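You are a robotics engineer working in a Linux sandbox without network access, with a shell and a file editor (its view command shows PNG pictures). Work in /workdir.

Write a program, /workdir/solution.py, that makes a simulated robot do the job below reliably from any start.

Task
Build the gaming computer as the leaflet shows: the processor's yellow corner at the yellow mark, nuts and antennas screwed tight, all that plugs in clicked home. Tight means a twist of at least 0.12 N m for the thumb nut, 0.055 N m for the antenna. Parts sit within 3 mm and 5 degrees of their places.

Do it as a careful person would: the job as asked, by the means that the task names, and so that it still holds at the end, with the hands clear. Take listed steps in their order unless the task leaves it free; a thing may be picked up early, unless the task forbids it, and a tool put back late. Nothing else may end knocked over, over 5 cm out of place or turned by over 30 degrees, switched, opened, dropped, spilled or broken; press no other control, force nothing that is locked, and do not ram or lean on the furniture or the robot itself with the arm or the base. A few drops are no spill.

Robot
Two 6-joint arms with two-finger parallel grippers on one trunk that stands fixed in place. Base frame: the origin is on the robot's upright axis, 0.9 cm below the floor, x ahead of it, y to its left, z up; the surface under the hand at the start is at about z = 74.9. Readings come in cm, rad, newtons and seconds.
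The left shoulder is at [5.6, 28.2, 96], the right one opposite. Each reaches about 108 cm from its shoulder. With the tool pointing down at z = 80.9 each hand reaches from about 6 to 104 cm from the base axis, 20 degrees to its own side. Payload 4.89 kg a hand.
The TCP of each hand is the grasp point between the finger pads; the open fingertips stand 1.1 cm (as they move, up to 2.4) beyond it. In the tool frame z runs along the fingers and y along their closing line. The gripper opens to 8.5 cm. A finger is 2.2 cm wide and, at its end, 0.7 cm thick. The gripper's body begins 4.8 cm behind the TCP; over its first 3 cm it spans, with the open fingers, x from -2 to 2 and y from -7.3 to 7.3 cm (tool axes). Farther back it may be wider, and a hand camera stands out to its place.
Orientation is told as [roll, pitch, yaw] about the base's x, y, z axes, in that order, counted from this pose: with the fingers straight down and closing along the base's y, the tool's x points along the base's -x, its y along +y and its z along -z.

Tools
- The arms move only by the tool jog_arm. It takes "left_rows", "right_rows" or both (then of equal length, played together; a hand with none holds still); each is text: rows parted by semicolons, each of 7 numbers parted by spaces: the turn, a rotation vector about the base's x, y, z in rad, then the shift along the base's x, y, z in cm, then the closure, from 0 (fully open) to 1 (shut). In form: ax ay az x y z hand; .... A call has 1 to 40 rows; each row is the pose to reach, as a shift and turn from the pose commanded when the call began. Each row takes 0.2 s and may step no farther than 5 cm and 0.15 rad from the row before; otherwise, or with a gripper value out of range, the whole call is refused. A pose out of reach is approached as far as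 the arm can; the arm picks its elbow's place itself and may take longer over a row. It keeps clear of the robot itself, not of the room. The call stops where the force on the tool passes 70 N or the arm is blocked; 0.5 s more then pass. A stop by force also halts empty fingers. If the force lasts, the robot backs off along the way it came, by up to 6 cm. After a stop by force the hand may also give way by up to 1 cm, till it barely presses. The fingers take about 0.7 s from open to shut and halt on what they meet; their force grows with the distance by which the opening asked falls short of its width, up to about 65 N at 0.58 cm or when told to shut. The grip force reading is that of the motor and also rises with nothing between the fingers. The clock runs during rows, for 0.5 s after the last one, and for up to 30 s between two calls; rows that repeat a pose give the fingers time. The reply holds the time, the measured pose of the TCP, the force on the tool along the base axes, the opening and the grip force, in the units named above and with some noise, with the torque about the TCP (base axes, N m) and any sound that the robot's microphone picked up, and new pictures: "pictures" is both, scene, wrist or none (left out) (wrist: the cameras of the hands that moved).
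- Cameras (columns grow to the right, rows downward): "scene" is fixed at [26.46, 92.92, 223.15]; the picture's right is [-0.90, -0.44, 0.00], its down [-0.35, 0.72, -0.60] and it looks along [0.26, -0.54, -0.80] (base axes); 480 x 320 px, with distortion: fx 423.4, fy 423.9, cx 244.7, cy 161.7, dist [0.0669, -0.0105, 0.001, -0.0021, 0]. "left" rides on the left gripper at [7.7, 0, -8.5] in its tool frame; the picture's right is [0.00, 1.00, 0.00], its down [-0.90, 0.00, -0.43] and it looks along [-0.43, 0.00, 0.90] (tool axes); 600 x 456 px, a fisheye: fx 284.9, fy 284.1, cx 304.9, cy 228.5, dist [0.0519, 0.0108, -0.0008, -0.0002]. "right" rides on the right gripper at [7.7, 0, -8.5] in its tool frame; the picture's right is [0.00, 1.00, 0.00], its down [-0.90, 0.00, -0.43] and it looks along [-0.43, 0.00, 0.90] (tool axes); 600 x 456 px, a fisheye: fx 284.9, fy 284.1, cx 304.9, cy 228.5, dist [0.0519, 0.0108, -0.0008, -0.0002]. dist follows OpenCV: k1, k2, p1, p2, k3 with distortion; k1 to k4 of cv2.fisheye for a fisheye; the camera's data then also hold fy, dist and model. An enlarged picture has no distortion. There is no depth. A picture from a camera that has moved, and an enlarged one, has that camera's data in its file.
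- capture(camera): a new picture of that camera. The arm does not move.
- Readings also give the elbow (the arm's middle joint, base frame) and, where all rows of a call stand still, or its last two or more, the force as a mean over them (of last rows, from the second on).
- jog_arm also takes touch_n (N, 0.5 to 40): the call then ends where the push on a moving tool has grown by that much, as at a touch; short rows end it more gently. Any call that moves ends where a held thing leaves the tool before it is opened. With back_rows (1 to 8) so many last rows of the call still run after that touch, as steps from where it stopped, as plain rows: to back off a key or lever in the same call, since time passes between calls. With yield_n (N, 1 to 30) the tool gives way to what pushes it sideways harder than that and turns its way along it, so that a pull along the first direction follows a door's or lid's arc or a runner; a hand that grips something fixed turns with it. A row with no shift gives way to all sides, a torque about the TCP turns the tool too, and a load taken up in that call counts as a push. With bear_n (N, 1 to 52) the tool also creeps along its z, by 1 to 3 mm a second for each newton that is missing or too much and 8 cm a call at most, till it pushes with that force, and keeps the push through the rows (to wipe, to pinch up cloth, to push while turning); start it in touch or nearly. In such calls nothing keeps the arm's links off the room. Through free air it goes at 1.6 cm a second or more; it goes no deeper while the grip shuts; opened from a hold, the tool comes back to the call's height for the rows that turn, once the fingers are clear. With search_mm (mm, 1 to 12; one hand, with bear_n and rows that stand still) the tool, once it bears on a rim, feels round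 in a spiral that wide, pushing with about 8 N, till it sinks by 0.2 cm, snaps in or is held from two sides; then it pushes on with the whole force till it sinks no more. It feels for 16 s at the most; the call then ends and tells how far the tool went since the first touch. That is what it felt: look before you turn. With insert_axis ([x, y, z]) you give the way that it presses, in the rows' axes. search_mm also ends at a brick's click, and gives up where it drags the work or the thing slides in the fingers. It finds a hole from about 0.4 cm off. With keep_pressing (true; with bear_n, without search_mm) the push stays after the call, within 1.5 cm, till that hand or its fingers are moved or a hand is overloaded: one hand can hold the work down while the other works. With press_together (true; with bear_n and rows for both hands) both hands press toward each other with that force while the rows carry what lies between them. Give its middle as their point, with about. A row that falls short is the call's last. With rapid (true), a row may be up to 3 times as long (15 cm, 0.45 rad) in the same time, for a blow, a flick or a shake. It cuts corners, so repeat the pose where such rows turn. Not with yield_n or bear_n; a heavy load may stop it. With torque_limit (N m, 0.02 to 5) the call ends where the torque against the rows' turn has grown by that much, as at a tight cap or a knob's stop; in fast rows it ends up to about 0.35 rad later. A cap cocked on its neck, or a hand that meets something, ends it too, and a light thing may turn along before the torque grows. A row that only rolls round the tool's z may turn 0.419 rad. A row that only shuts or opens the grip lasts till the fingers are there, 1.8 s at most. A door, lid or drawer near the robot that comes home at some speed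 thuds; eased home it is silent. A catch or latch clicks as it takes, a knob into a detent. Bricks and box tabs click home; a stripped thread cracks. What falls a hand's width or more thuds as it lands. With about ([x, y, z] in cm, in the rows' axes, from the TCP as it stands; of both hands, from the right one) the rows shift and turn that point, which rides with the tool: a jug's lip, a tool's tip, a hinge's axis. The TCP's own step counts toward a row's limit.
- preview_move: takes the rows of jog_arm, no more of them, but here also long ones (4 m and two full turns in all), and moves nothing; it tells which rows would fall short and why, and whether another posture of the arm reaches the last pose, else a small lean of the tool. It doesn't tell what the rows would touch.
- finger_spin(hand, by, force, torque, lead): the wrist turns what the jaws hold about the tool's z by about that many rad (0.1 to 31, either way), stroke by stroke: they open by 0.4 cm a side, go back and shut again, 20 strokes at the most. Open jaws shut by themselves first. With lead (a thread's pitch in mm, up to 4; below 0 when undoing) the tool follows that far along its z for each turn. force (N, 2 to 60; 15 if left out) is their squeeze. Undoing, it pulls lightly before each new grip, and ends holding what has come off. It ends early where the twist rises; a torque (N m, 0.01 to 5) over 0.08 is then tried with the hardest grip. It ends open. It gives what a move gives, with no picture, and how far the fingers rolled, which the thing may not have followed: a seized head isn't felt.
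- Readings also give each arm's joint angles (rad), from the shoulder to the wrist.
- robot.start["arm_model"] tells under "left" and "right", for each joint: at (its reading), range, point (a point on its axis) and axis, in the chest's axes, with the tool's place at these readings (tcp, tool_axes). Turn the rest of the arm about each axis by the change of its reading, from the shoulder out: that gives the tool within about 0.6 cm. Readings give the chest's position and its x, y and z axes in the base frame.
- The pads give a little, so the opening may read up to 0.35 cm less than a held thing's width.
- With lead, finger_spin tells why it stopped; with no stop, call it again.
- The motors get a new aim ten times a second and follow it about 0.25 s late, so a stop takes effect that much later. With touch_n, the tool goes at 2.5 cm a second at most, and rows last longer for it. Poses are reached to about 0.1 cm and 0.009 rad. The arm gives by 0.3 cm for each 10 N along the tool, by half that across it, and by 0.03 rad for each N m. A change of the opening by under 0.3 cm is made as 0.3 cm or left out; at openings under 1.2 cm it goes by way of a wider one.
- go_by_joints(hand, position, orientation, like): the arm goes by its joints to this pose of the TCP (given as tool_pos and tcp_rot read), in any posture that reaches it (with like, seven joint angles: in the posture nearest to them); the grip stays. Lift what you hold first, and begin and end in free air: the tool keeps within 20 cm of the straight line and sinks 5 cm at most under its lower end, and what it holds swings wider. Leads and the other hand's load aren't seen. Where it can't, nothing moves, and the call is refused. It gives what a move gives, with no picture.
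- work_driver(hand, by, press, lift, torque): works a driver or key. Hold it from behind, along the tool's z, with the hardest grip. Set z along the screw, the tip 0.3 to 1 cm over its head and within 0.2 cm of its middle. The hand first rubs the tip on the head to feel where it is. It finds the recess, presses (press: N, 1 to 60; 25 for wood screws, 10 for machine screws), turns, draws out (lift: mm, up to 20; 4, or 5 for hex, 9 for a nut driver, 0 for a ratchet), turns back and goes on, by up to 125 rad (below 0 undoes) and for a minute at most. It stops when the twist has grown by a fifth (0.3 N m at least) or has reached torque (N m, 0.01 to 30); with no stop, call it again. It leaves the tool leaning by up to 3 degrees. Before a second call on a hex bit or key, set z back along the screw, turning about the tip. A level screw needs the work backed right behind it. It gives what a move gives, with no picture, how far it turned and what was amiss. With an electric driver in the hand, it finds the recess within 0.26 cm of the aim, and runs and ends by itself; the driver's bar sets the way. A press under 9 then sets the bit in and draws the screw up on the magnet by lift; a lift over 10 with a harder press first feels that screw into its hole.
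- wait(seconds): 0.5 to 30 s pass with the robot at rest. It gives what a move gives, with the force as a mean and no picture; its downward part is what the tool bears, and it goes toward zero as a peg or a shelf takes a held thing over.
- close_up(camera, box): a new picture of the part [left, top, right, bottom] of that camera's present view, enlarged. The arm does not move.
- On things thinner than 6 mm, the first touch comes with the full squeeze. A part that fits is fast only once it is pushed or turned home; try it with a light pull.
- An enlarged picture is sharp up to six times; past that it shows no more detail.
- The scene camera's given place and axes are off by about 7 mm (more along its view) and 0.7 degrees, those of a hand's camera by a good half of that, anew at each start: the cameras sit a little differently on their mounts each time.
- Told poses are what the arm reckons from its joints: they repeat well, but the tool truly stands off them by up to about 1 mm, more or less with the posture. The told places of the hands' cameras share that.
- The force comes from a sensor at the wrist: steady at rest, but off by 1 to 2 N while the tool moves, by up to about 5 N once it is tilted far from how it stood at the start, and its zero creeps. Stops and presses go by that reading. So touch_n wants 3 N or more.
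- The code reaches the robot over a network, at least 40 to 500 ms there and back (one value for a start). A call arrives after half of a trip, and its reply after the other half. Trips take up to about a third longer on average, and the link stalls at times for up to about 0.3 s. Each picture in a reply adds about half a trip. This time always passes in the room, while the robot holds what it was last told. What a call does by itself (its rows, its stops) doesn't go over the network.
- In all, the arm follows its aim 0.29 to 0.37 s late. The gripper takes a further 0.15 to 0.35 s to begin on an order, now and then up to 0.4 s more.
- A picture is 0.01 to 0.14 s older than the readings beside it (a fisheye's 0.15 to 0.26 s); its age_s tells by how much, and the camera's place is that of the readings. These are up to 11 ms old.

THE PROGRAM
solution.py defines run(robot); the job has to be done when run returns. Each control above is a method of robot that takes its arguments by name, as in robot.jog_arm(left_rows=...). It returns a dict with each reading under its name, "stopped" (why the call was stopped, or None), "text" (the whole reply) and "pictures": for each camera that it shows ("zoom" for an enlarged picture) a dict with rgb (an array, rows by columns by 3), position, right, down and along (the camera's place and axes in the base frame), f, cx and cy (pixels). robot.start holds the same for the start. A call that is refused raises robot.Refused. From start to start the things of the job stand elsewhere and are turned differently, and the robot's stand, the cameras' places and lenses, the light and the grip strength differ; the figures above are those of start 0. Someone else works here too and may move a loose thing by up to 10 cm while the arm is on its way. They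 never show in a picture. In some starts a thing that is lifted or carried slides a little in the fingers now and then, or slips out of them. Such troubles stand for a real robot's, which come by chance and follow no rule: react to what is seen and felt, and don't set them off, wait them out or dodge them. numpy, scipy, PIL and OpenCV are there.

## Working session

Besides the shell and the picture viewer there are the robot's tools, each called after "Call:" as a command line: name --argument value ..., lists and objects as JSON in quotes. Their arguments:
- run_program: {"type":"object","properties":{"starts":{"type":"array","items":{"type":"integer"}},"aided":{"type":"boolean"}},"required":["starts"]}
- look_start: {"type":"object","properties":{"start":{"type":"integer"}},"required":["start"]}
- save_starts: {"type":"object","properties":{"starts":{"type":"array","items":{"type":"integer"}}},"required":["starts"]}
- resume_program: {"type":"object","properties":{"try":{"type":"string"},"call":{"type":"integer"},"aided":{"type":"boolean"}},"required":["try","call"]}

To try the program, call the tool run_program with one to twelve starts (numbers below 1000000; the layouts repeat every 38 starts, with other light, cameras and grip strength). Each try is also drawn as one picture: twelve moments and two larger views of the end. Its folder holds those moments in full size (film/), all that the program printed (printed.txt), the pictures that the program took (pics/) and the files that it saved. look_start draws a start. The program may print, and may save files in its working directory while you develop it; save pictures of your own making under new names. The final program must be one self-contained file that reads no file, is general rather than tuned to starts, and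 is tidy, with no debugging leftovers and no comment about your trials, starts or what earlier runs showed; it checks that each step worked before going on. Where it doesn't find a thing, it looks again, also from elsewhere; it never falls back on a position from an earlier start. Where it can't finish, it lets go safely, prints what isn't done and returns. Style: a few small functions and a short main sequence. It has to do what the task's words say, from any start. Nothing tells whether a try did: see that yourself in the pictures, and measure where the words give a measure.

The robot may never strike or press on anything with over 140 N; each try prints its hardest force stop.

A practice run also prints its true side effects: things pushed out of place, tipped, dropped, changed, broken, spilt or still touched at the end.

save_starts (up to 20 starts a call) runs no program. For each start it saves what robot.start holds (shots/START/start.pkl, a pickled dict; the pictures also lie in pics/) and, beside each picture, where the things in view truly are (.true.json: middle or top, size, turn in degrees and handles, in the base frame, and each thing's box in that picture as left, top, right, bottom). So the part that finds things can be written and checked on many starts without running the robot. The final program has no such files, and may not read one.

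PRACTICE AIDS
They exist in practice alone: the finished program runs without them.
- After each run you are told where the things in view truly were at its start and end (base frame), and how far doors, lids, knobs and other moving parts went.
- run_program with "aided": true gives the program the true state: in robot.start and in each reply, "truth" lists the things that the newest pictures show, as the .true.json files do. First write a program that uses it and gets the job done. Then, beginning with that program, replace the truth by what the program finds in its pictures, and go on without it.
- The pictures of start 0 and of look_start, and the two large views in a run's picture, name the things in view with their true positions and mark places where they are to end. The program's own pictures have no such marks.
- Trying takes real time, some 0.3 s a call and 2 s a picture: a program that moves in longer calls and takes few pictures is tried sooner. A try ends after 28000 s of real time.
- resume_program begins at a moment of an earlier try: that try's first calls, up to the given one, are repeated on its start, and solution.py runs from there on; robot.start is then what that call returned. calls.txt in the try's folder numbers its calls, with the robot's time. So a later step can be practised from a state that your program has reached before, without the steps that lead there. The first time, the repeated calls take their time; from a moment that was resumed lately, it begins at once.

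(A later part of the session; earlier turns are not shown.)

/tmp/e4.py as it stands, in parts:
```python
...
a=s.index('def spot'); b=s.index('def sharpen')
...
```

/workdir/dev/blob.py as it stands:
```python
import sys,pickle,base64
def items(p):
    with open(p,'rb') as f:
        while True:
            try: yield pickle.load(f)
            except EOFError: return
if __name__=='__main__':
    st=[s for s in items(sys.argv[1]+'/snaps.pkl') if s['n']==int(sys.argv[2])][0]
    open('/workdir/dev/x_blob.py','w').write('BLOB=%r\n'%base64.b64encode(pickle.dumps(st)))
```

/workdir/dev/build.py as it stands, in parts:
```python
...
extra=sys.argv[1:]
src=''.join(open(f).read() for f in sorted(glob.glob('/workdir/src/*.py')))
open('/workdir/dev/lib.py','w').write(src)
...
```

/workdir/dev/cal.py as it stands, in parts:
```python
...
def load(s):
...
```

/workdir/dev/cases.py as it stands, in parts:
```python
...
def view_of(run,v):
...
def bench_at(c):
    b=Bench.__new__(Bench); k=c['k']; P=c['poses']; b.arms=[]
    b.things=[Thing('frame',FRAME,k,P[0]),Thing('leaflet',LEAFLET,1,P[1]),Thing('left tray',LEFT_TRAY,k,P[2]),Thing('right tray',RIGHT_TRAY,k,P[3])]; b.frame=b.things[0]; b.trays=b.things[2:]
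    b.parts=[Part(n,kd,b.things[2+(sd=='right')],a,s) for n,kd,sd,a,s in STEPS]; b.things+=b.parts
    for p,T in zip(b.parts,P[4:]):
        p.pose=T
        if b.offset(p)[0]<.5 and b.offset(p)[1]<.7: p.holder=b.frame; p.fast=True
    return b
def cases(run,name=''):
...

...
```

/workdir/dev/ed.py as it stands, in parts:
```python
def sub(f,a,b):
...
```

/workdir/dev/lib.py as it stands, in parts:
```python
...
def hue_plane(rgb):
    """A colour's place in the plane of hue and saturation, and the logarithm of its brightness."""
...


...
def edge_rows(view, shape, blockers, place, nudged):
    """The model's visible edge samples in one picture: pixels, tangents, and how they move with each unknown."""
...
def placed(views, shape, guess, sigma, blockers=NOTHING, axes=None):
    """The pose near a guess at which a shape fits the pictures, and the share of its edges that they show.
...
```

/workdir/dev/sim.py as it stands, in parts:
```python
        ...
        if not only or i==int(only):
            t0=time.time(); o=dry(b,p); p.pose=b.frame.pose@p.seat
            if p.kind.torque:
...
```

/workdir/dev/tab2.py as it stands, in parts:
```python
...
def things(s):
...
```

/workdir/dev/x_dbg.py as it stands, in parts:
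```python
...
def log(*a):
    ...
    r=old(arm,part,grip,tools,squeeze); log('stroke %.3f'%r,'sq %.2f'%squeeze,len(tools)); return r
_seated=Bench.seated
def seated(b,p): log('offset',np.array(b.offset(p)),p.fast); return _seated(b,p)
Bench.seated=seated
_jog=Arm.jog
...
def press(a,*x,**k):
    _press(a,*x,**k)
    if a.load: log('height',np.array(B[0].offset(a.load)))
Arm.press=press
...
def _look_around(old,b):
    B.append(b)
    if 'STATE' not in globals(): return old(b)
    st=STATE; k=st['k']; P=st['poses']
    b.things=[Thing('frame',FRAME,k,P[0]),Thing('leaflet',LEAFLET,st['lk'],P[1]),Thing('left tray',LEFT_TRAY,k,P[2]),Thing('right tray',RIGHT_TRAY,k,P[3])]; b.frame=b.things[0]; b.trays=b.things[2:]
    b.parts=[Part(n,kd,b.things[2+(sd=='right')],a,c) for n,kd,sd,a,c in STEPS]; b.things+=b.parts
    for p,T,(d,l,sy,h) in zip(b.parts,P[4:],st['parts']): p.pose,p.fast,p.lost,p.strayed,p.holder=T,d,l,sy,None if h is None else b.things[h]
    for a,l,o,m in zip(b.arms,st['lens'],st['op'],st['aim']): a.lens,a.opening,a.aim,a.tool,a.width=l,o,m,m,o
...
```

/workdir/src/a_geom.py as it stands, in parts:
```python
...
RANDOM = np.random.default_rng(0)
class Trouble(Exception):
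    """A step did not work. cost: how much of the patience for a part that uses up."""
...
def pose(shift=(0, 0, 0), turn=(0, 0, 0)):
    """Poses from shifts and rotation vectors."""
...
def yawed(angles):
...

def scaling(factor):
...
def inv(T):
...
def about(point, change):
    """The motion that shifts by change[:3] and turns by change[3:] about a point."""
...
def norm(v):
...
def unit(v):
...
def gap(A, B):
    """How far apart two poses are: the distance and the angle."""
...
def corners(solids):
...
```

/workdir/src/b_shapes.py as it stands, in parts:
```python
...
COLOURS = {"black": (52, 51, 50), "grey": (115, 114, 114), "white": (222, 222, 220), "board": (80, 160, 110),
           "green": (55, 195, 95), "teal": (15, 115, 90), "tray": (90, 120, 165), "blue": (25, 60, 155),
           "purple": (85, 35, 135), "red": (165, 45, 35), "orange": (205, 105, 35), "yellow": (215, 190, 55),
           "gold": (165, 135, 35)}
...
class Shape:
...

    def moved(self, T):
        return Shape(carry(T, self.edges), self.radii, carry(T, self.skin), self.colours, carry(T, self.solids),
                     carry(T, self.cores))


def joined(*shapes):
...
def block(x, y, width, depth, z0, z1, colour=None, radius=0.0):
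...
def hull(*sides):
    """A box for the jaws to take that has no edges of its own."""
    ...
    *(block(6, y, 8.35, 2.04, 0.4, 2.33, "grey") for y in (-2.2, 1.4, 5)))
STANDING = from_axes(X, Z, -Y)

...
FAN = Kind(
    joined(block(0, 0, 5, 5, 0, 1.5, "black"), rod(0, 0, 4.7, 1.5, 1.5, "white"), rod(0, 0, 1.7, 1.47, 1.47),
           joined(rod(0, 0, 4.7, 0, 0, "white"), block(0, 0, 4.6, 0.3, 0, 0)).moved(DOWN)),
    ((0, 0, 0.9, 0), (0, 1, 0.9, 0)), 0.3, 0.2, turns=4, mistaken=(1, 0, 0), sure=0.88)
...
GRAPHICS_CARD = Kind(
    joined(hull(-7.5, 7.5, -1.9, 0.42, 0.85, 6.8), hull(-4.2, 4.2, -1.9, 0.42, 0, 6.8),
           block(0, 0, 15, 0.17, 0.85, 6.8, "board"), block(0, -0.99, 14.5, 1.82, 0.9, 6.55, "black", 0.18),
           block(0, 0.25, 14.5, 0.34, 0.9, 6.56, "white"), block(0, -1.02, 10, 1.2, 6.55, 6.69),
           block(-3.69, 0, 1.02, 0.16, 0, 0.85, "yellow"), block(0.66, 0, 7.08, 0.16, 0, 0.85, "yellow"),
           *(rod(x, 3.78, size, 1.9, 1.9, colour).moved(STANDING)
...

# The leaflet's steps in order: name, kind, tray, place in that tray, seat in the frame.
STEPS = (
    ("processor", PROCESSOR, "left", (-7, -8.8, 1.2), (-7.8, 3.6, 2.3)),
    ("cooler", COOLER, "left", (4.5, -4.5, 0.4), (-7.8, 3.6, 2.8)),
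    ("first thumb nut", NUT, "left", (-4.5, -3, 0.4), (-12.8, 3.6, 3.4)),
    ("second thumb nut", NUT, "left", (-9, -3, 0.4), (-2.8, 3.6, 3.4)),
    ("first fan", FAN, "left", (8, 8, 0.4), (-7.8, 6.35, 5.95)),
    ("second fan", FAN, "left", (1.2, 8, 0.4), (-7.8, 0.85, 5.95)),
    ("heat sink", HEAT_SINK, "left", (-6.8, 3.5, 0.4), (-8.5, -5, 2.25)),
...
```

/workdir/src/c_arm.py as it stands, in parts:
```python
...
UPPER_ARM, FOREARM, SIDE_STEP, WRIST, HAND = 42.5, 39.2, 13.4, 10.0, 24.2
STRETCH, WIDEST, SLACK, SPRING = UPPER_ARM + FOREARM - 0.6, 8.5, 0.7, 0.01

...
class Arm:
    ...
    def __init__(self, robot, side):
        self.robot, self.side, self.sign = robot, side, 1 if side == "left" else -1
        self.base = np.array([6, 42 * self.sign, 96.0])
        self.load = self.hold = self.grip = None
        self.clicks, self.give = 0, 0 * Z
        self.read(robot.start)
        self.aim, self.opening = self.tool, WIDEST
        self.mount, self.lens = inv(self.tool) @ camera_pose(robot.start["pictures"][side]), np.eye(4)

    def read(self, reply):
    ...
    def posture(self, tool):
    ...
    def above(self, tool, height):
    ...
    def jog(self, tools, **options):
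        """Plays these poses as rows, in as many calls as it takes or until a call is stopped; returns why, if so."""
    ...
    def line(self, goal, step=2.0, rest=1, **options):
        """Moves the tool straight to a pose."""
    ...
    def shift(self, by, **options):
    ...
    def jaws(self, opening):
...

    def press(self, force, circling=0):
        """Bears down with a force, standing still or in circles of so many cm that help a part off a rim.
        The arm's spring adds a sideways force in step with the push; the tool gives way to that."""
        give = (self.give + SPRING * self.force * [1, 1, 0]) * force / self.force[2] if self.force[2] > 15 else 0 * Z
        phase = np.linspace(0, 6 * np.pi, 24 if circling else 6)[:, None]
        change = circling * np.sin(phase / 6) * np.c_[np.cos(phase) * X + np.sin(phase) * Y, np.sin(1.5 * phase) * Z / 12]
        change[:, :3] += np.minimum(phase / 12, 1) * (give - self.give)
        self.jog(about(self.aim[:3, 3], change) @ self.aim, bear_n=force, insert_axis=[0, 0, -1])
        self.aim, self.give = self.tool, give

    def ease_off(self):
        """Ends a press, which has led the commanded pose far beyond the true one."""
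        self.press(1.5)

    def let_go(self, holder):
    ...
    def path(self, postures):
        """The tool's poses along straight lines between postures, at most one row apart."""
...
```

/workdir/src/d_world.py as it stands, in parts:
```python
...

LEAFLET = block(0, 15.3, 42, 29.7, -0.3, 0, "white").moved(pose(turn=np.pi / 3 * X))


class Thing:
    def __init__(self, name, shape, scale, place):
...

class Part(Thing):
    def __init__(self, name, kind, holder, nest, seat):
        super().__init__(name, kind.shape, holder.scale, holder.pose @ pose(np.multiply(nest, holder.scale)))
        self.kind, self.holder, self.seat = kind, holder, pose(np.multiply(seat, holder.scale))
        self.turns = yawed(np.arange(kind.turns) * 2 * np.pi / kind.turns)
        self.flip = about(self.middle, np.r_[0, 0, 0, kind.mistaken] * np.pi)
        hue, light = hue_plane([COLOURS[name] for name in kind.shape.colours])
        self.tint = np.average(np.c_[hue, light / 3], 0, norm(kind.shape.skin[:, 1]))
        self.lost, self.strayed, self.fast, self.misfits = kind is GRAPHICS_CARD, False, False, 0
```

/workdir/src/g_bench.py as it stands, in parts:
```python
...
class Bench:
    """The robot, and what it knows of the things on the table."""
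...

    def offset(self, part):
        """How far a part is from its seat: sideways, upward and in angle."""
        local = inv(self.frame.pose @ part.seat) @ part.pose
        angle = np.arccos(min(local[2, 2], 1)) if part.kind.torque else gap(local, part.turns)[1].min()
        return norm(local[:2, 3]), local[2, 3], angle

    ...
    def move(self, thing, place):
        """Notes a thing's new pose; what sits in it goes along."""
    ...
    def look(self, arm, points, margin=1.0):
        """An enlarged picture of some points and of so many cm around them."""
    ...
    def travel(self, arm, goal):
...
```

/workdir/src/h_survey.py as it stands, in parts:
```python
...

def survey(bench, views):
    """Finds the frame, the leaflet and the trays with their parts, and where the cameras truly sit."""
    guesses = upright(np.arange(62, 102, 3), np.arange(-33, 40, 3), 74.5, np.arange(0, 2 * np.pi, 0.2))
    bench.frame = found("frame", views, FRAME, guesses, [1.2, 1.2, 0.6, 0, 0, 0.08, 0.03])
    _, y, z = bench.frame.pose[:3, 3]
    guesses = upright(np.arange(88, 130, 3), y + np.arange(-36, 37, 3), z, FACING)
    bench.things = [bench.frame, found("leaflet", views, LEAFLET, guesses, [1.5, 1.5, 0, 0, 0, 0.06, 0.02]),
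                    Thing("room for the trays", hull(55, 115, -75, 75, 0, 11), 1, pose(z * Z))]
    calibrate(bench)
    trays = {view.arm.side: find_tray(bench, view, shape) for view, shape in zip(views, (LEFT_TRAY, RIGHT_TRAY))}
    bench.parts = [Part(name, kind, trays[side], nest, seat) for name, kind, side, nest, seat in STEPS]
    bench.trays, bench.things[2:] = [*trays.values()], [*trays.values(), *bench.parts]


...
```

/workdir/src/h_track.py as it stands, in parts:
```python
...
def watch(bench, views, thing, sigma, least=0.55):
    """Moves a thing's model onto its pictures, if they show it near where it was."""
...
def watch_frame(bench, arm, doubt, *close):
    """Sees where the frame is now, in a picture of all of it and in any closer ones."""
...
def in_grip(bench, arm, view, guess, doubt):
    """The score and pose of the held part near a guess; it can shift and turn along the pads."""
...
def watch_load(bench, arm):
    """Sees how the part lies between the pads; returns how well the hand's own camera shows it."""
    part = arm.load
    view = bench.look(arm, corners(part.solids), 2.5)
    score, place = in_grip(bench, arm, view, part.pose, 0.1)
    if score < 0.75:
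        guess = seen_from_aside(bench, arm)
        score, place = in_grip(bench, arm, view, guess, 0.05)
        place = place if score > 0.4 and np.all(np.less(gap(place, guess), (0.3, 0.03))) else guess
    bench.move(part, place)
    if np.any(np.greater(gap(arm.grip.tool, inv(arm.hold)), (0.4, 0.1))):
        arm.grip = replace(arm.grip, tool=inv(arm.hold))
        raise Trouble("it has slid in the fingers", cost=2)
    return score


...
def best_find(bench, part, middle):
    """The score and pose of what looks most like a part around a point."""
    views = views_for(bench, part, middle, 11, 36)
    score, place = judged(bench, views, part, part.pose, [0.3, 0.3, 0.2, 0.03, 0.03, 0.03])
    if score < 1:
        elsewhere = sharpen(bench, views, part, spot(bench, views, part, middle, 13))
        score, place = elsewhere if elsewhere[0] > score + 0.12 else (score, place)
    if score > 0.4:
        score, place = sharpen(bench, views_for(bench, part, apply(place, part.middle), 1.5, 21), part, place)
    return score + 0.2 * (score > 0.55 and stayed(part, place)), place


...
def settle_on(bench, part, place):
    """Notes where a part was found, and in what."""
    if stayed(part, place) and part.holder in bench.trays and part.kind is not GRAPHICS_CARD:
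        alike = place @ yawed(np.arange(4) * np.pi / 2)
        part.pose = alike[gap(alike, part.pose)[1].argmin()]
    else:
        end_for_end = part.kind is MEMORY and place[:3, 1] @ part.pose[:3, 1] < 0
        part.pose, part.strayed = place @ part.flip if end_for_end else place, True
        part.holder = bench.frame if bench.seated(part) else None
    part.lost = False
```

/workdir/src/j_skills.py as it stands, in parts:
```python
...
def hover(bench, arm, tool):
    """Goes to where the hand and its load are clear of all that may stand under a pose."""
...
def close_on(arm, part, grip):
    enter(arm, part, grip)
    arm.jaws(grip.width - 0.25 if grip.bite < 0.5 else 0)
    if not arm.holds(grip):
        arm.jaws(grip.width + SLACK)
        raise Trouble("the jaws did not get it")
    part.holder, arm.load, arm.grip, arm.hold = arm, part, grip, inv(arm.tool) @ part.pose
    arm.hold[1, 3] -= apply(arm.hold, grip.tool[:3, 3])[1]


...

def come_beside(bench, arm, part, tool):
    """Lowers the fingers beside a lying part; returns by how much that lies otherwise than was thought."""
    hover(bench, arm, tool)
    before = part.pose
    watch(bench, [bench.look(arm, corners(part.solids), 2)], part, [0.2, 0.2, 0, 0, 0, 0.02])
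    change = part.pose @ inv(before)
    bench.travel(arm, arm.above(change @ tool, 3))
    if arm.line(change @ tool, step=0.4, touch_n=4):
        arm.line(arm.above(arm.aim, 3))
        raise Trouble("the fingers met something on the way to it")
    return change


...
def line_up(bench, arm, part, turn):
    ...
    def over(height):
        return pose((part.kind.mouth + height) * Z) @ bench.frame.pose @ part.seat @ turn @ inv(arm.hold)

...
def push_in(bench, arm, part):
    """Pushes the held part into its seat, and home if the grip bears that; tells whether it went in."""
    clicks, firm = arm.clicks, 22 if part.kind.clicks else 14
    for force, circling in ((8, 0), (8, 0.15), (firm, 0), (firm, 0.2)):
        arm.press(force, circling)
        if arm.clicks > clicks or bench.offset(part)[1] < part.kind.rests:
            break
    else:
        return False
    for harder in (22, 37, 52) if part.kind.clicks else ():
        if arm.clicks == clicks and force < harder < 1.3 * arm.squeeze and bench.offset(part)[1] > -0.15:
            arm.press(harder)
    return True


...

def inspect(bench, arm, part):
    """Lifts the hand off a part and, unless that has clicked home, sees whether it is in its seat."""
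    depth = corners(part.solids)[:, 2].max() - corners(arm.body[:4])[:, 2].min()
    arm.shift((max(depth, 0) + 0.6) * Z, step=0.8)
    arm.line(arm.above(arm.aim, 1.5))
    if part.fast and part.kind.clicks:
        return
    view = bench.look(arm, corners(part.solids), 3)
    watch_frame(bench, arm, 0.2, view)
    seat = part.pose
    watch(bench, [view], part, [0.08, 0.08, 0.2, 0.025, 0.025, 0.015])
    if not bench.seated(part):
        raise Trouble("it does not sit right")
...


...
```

View /workdir/dev/m.png

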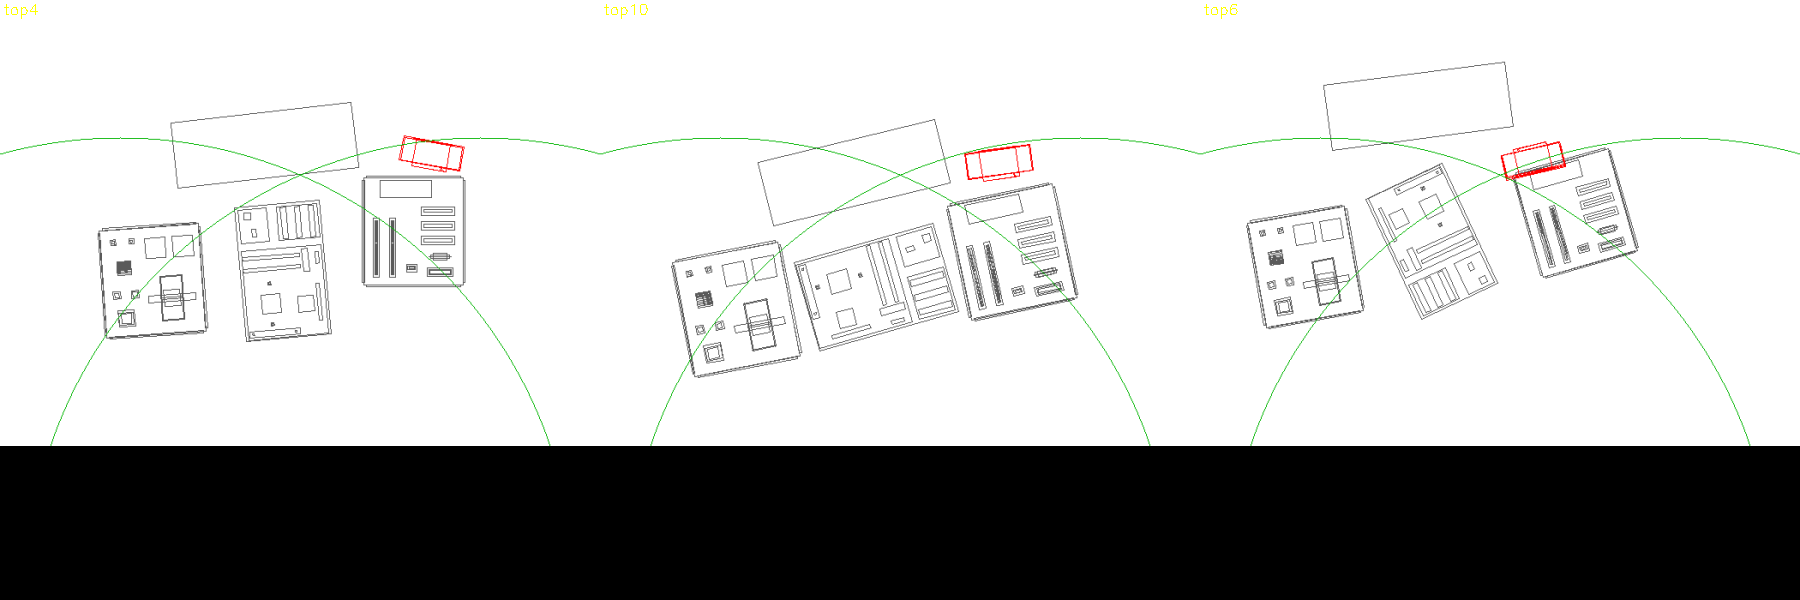

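```bash
cd /workdir && cat > /tmp/e.py <<'EOF'
import sys,re; sys.path.insert(0,'dev')
from ed import sub
import glob
# seats relative to a base
sub('src/b_shapes.py','seat in the frame.',"seat in the frame or, for a fan, on the cooler.")
sub('src/b_shapes.py','(-7.8, 6.35, 5.95)','(0, 2.75, 3.15)')
sub('src/b_shapes.py','(-7.8, 0.85, 5.95)','(0, -2.75, 3.15)')
s=open('src/d_world.py').read()
i=s.index('class Part')
s=s[:i]+'''class Part(Thing):
    """A thing to be mounted. holder: the tray, arm or frame that has it now. base: what its seat is on."""

    def __init__(self, name, kind, holder, nest, base, seat):
        super().__init__(name, kind.shape, holder.scale, holder.pose @ pose(np.multiply(nest, holder.scale)))
        self.kind, self.holder, self.base, self.seat = kind, holder, base, pose(np.multiply(seat, holder.scale))
        self.turns = yawed(np.arange(kind.turns) * 2 * np.pi / kind.turns)
        self.flip = about(self.middle, np.r_[0, 0, 0, kind.mistaken] * np.pi)
        hue, light = hue_plane([COLOURS[name] for name in kind.shape.colours])
        self.tint = np.average(np.c_[hue, light / 3], 0, norm(kind.shape.skin[:, 1]))
        self.lost, self.strayed, self.fast, self.tries = kind is GRAPHICS_CARD, False, False, 0

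    @property
    def home(self):
        return self.base.pose @ self.seat

    @property
    def offset(self):
        """How far it is from its seat: sideways, upward and in angle."""
        local = inv(self.home) @ self.pose
        angle = np.arccos(min(local[2, 2], 1)) if self.kind.torque else gap(local, self.turns)[1].min()
        return norm(local[:2, 3]), local[2, 3], angle

    @property
    def seated(self):
        return np.all(np.less(self.offset, (0.27, self.kind.rests + 0.15, 0.05 if self.size[2] < 2 else 0.09)))


'''
s=s.replace('''LEAFLET = block(0, 15.3, 42, 29.7, -0.3, 0, "white").moved(pose(turn=np.pi / 3 * X))


''','')
s=s.replace('things\n\n\nclass','things\n\nclass')
open('src/d_world.py','w').write(s)
sub('src/b_shapes.py','STANDING = ','''LEAFLET = joined(block(0, 15.3, 42, 29.7, -0.3, 0, "white").moved(pose(turn=np.pi / 3 * X)), hull(-21, 21, 2, 31, 0, 3))
STANDING = ''')
s=open('src/g_bench.py').read(); i=s.index('    def offset'); j=s.index('    def move'); open('src/g_bench.py','w').write(s[:i]+s[j:])
for f in glob.glob('src/*.py'):
    s=open(f).read()
    s=s.replace('bench.frame.pose @ part.seat','part.home').replace('bench.offset(part)','part.offset').replace('bench.seated(part)','part.seated')
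    open(f,'w').write(s)
sub('src/h_survey.py','''    bench.parts = [Part(name, kind, trays[side], nest, seat) for name, kind, side, nest, seat in STEPS]
    bench.trays, bench.things[2:] = [*trays.values()], [*trays.values(), *bench.parts]
''','''    bench.trays, bench.parts = [*trays.values()], parts_in(trays, bench.frame)
    bench.things[2:] = bench.trays + bench.parts
''')
sub('src/h_survey.py','def survey(','''def parts_in(trays, frame):
    parts = {}
    for name, kind, side, nest, seat in STEPS:
        parts[name] = Part(name, kind, trays[side], nest, parts["cooler"] if kind is FAN else frame, seat)
    return [*parts.values()]


def survey(''')
sub('src/h_track.py','score + 0.2 * (score > 0.55','score + 0.35 * (score > 0.55')
sub('src/h_track.py','if score < 0.75:','if score < 0.75 or part.tries:')
# press
s=open('src/c_arm.py').read(); i=s.index('    def press'); j=s.index('    def ease_off')
s=s[:i]+'''    def press(self, force, circling=0):
        """Bears down with a force, standing still or in circles of so many cm that help a part off a rim.
        A push bends the arm outward, so the tool is drawn in to match."""
        draw = DRIFT * (force - self.push) * yawed(self.posture(self.aim)[0])[:3, 0]
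        phase = np.linspace(0, 8 * np.pi, 36 if circling else 6)[:, None]
        circle = np.c_[np.cos(phase) * X + np.sin(phase) * Y, np.sin(1.5 * phase) * Z / 16]
        change = circling * np.sin(phase / 8) * circle - np.minimum(phase / 12, 1) * np.r_[draw, 0 * Z]
        self.jog(about(self.aim[:3, 3], change) @ self.aim, bear_n=force, insert_axis=[0, 0, -1])
        self.aim, self.push = self.tool, force

'''+s[j:]
open('src/c_arm.py','w').write(s)
sub('src/c_arm.py','SLACK, SPRING = UPPER_ARM + FOREARM - 0.6, 8.5, 0.7, 0.01','SLACK, DRIFT = UPPER_ARM + FOREARM - 0.6, 8.5, 0.7, 0.007')
sub('src/c_arm.py','self.clicks, self.give = 0, 0 * Z','self.clicks = self.push = 0')
s=open('src/j_skills.py').read()
i=s.index('def come_beside'); j=s.index('def inspect')
s=s[:i]+'''def shove(bench, arm, part, opening, tools, place):
    """Slides a lying part to a place: with the shut fingertips, or pinched between jaws that come open."""
    arm.opening, planned = opening, part.pose
    hover(bench, arm, tools[0])
    watch(bench, [bench.look(arm, corners(part.solids), 2)], part, [0.2, 0.2, 0, 0, 0, 0.02])
    tools = part.pose @ inv(planned) @ tools
    bench.travel(arm, arm.above(tools[0], 3))
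    blocked = arm.line(tools[0], step=0.4, touch_n=4)
    if not blocked:
        arm.jaws(0)
        if not arm.jog(tools[1:], touch_n=12):
            part.pose = place
        arm.jaws(opening)
        arm.shift(0.6 * unit((tools[-2] - tools[-1])[:3, 3] * [1, 1, 0]))
    arm.line(arm.above(arm.aim, 4))
    part.holder, part.lost = None, True
    if blocked:
        raise Trouble("the fingers met something on the way to it")


def line_up(bench, arm, part, turn):
    """Brings the held part just over the mouth of its seat; a little aside, if it keeps missing that."""
    def over(height):
        return pose((part.kind.mouth + height) * Z) @ part.home @ turn @ inv(arm.hold)

    hover(bench, arm, over(0))
    watch_frame(bench, arm, 0.25)
    seen = watch_load(bench, arm)
    bench.travel(arm, arm.above(over(0), 1.5))
    view = bench.look(arm, corners(part.solids), 2.5)
    watch_frame(bench, arm, 0.06, view)
    if part.base is not bench.frame:
        watch(bench, [view], part.base, [0.07, 0.07, 0, 0, 0, 0.005], least=0)
    score, place = in_grip(bench, arm, view, part.pose, 0.05)
    if score < min(seen - 0.25, 0.4):
        raise Trouble("it has slid in the fingers")
    bench.move(part, place if score > 0.45 else part.pose)
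    arm.line(over(0.8), rest=2)
    arm.aim = arm.tool
    arm.line(pose(0.15 * (part.tries > 1) * unit(RANDOM.normal(size=3) * [1, 1, 0])) @ over(0.4))


def push_in(arm, part):
    """Pushes the held part into its seat, and home if the grip bears that; tells whether it went in."""
    clicks, kind, light = arm.clicks, part.kind, max(5 + arm.force[2], 3)
    arm.press(light)
    if arm.clicks == clicks and part.offset[1] > kind.mouth - 0.3:
        arm.press(light, circling=0.42 if part.tries else 0.28)
    if arm.clicks == clicks:
        arm.press(22 if kind.clicks else 9)
    height = part.offset[1]
    for force in (37, 52) if kind.clicks and height < kind.rests + 0.15 else ():
        if arm.clicks == clicks and force < 1.3 * arm.squeeze and part.offset[1] > -0.15:
            arm.press(force)
    arm.ease_off()
    return arm.clicks > clicks or height < kind.rests


def mount(bench, arm, part, turn):
    """Puts the held part into its seat."""
    line_up(bench, arm, part, turn)
    clicks, went_in = arm.clicks, push_in(arm, part)
    part.tries += 1
    if not went_in:
        arm.shift(2.5 * Z, step=0.6)
        if part.strayed and part.tries % 2 == 0:
            bench.move(part, part.pose @ part.flip)
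        raise Trouble("it does not go into its seat")
    arm.let_go(bench.frame)
    part.pose, part.fast = part.home @ turn, part.kind.clicks and arm.clicks > clicks
    inspect(bench, arm, part)


'''+s[j:]
open('src/j_skills.py','w').write(s)
sub('src/j_skills.py','''        arm.jaws(grip.width + SLACK)
        raise Trouble("the jaws did not get it")
    part.holder''','''        arm.jaws(max(grip.width, arm.width) + SLACK)
        raise Trouble("the jaws did not get it")
    part.holder''')
EOF
python /tmp/e.py && python - <<'EOF'
import sys; sys.path.insert(0,'dev')
from ed import sub
sub('dev/cases.py',"b.parts=[Part(n,kd,b.things[2+(sd=='right')],a,s) for n,kd,sd,a,s in STEPS]","b.parts=parts_in(dict(left=b.things[2],right=b.things[3]),b.frame)")
sub('dev/cases.py',"b.offset(p)","p.offset")
sub('dev/x_dbg.py',"b.parts=[Part(n,kd,b.things[2+(sd=='right')],a,c) for n,kd,sd,a,c in STEPS]","b.parts=parts_in(dict(left=b.things[2],right=b.things[3]),b.frame)")
sub('dev/x_dbg.py','''_seated=Bench.seated
def seated(b,p): log('offset',np.array(b.offset(p)),p.fast); return _seated(b,p)
Bench.seated=seated''','''_seated=Part.seated.fget
def seated(p): log('offset',np.array(p.offset),p.fast); return _seated(p)
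Part.seated=property(seated)''')
sub('dev/x_dbg.py','B[0].offset(a.load)','a.load.offset')
sub('dev/sim.py','b.frame.pose@p.seat','p.home')
EOF
grep -n "Part(" dev/layout.py; python dev/build.py; for k in sink stick modul card drive key fan nut anten coole proce; do echo -n "$k: "; python dev/brief.py runs/021_* runs/020_* runs/019_* | grep "^$k" | grep -oE "p2[25] h[-0-9.]+ p3" | sed -E 's/p2. h//; s/ p3//' | sort -g | tr '\n' ' '; echo; done; for k in nut anten coole proce; do echo -n "$k: "; python dev/brief.py runs/021_* runs/019_* | grep "^$k" | grep -oE "p1 h[-0-9.]+" | sed -E 's/p1 h//' | sort -g | sed -n '1p;$p' | tr '\n' ' '; echo; done
```

```text
14:    parts=[Part(n,kd,trays[t],a,b) for n,kd,t,a,b in STEPS]
sink: -.09 -.09 -.09 -.07 -.07 -.06 -.06 -.05 -.05 -.04 -.04 -.04 -.03 -.03 -.03 -.03 -.03 -.03 -.03 -.02 -.01 -0. -0. .01 .01 .02 .05 .06 .06 .07 .07 .07 .07 .07 .08 .09 .1 .1 
stick: -.07 .07 .11 .11 .12 .12 .12 .14 .14 .15 .15 .17 .34 
modul: .28 .42 .43 .44 .44 .53 .55 
card: .07 .07 .08 .08 .09 .09 .09 .09 .13 .13 .14 .15 .17 .21 .21 .25 .31 .32 .39 .41 .45 .47 .49 .52 
drive: 0. .33 .34 .36 .38 .82 
key: .36 .38 .4 .45 .46 .51 .61 
fan: -.06 -.05 -.04 -.03 -.03 -.02 -.02 -.01 -.01 -0. 0. .01 .01 .01 .01 .01 .02 .02 .03 .04 .05 .06 .07 .08 .13 .16 .18 
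nut: 
anten: 
coole: 
proce: 
nut: .21 .57 
anten: .21 .44 
coole: -.04 .24 
proce: -.09 .15 
```

```bash
cd /workdir && cat > /tmp/t.py <<'EOF'
import sys,re; sys.path.insert(0,'/workdir/dev')
from cases import *
np.set_printoptions(precision=2)
S=[]
for run in sorted(glob.glob('/workdir/runs/021_*')+glob.glob('/workdir/runs/020_*')):
    C=cases(run,'key')
    for c in C:
        if c['kind']=='side' or (c['kind']=='sharpen' and c['n'] in(631,639,647,663)): S.append((run,c))
print(len(S)); ims=[]
for run,c in S[:10]:
    b=bench_at(c); p=b.parts[15]; V=[view_of(run,v) for v in c['views']]
    sh=joined(block(0,0,1.8,.87,1.1,5.15,"green",.25),block(0,0,1.2,.45,0,1.1,"yellow")).moved(scaling(p.scale))
    P,s=placed(V,sh,c.get('guess',p.pose),[.15,.15,.15,.03,.03,.03]); v=V[0]; print('%.2f'%s,end=' ')
    L=inv(v.pose)@P; px,tn,*_=edge_rows(v,sh,v.blockers[-1:],L,[L]); m=(px.min(0)+px.max(0))/2; z=340/np.ptp(px,axis=0).max()
    im=cv2.warpAffine(v.rgb[...,::-1].copy(),np.array([[z,0,200-z*m[0]],[0,z,200-z*m[1]]]),(400,400),flags=cv2.INTER_CUBIC)
    for q,t in zip((px-m)*z+200,tn): cv2.line(im,tuple(np.rint(q-4*t).astype(int).tolist()),tuple(np.rint(q+4*t).astype(int).tolist()),(255,0,255),1)
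    ims.append(im)
ims=(ims[::-1]+[0*ims[0]]*8)[:8]; cv2.imwrite('/workdir/dev/m.png',np.vstack([np.hstack(ims[:4]),np.hstack(ims[4:])]))
EOF
python /tmp/t.py
```

```text
6
0.47 0.53 0.56 0.42 0.56 0.61 
```

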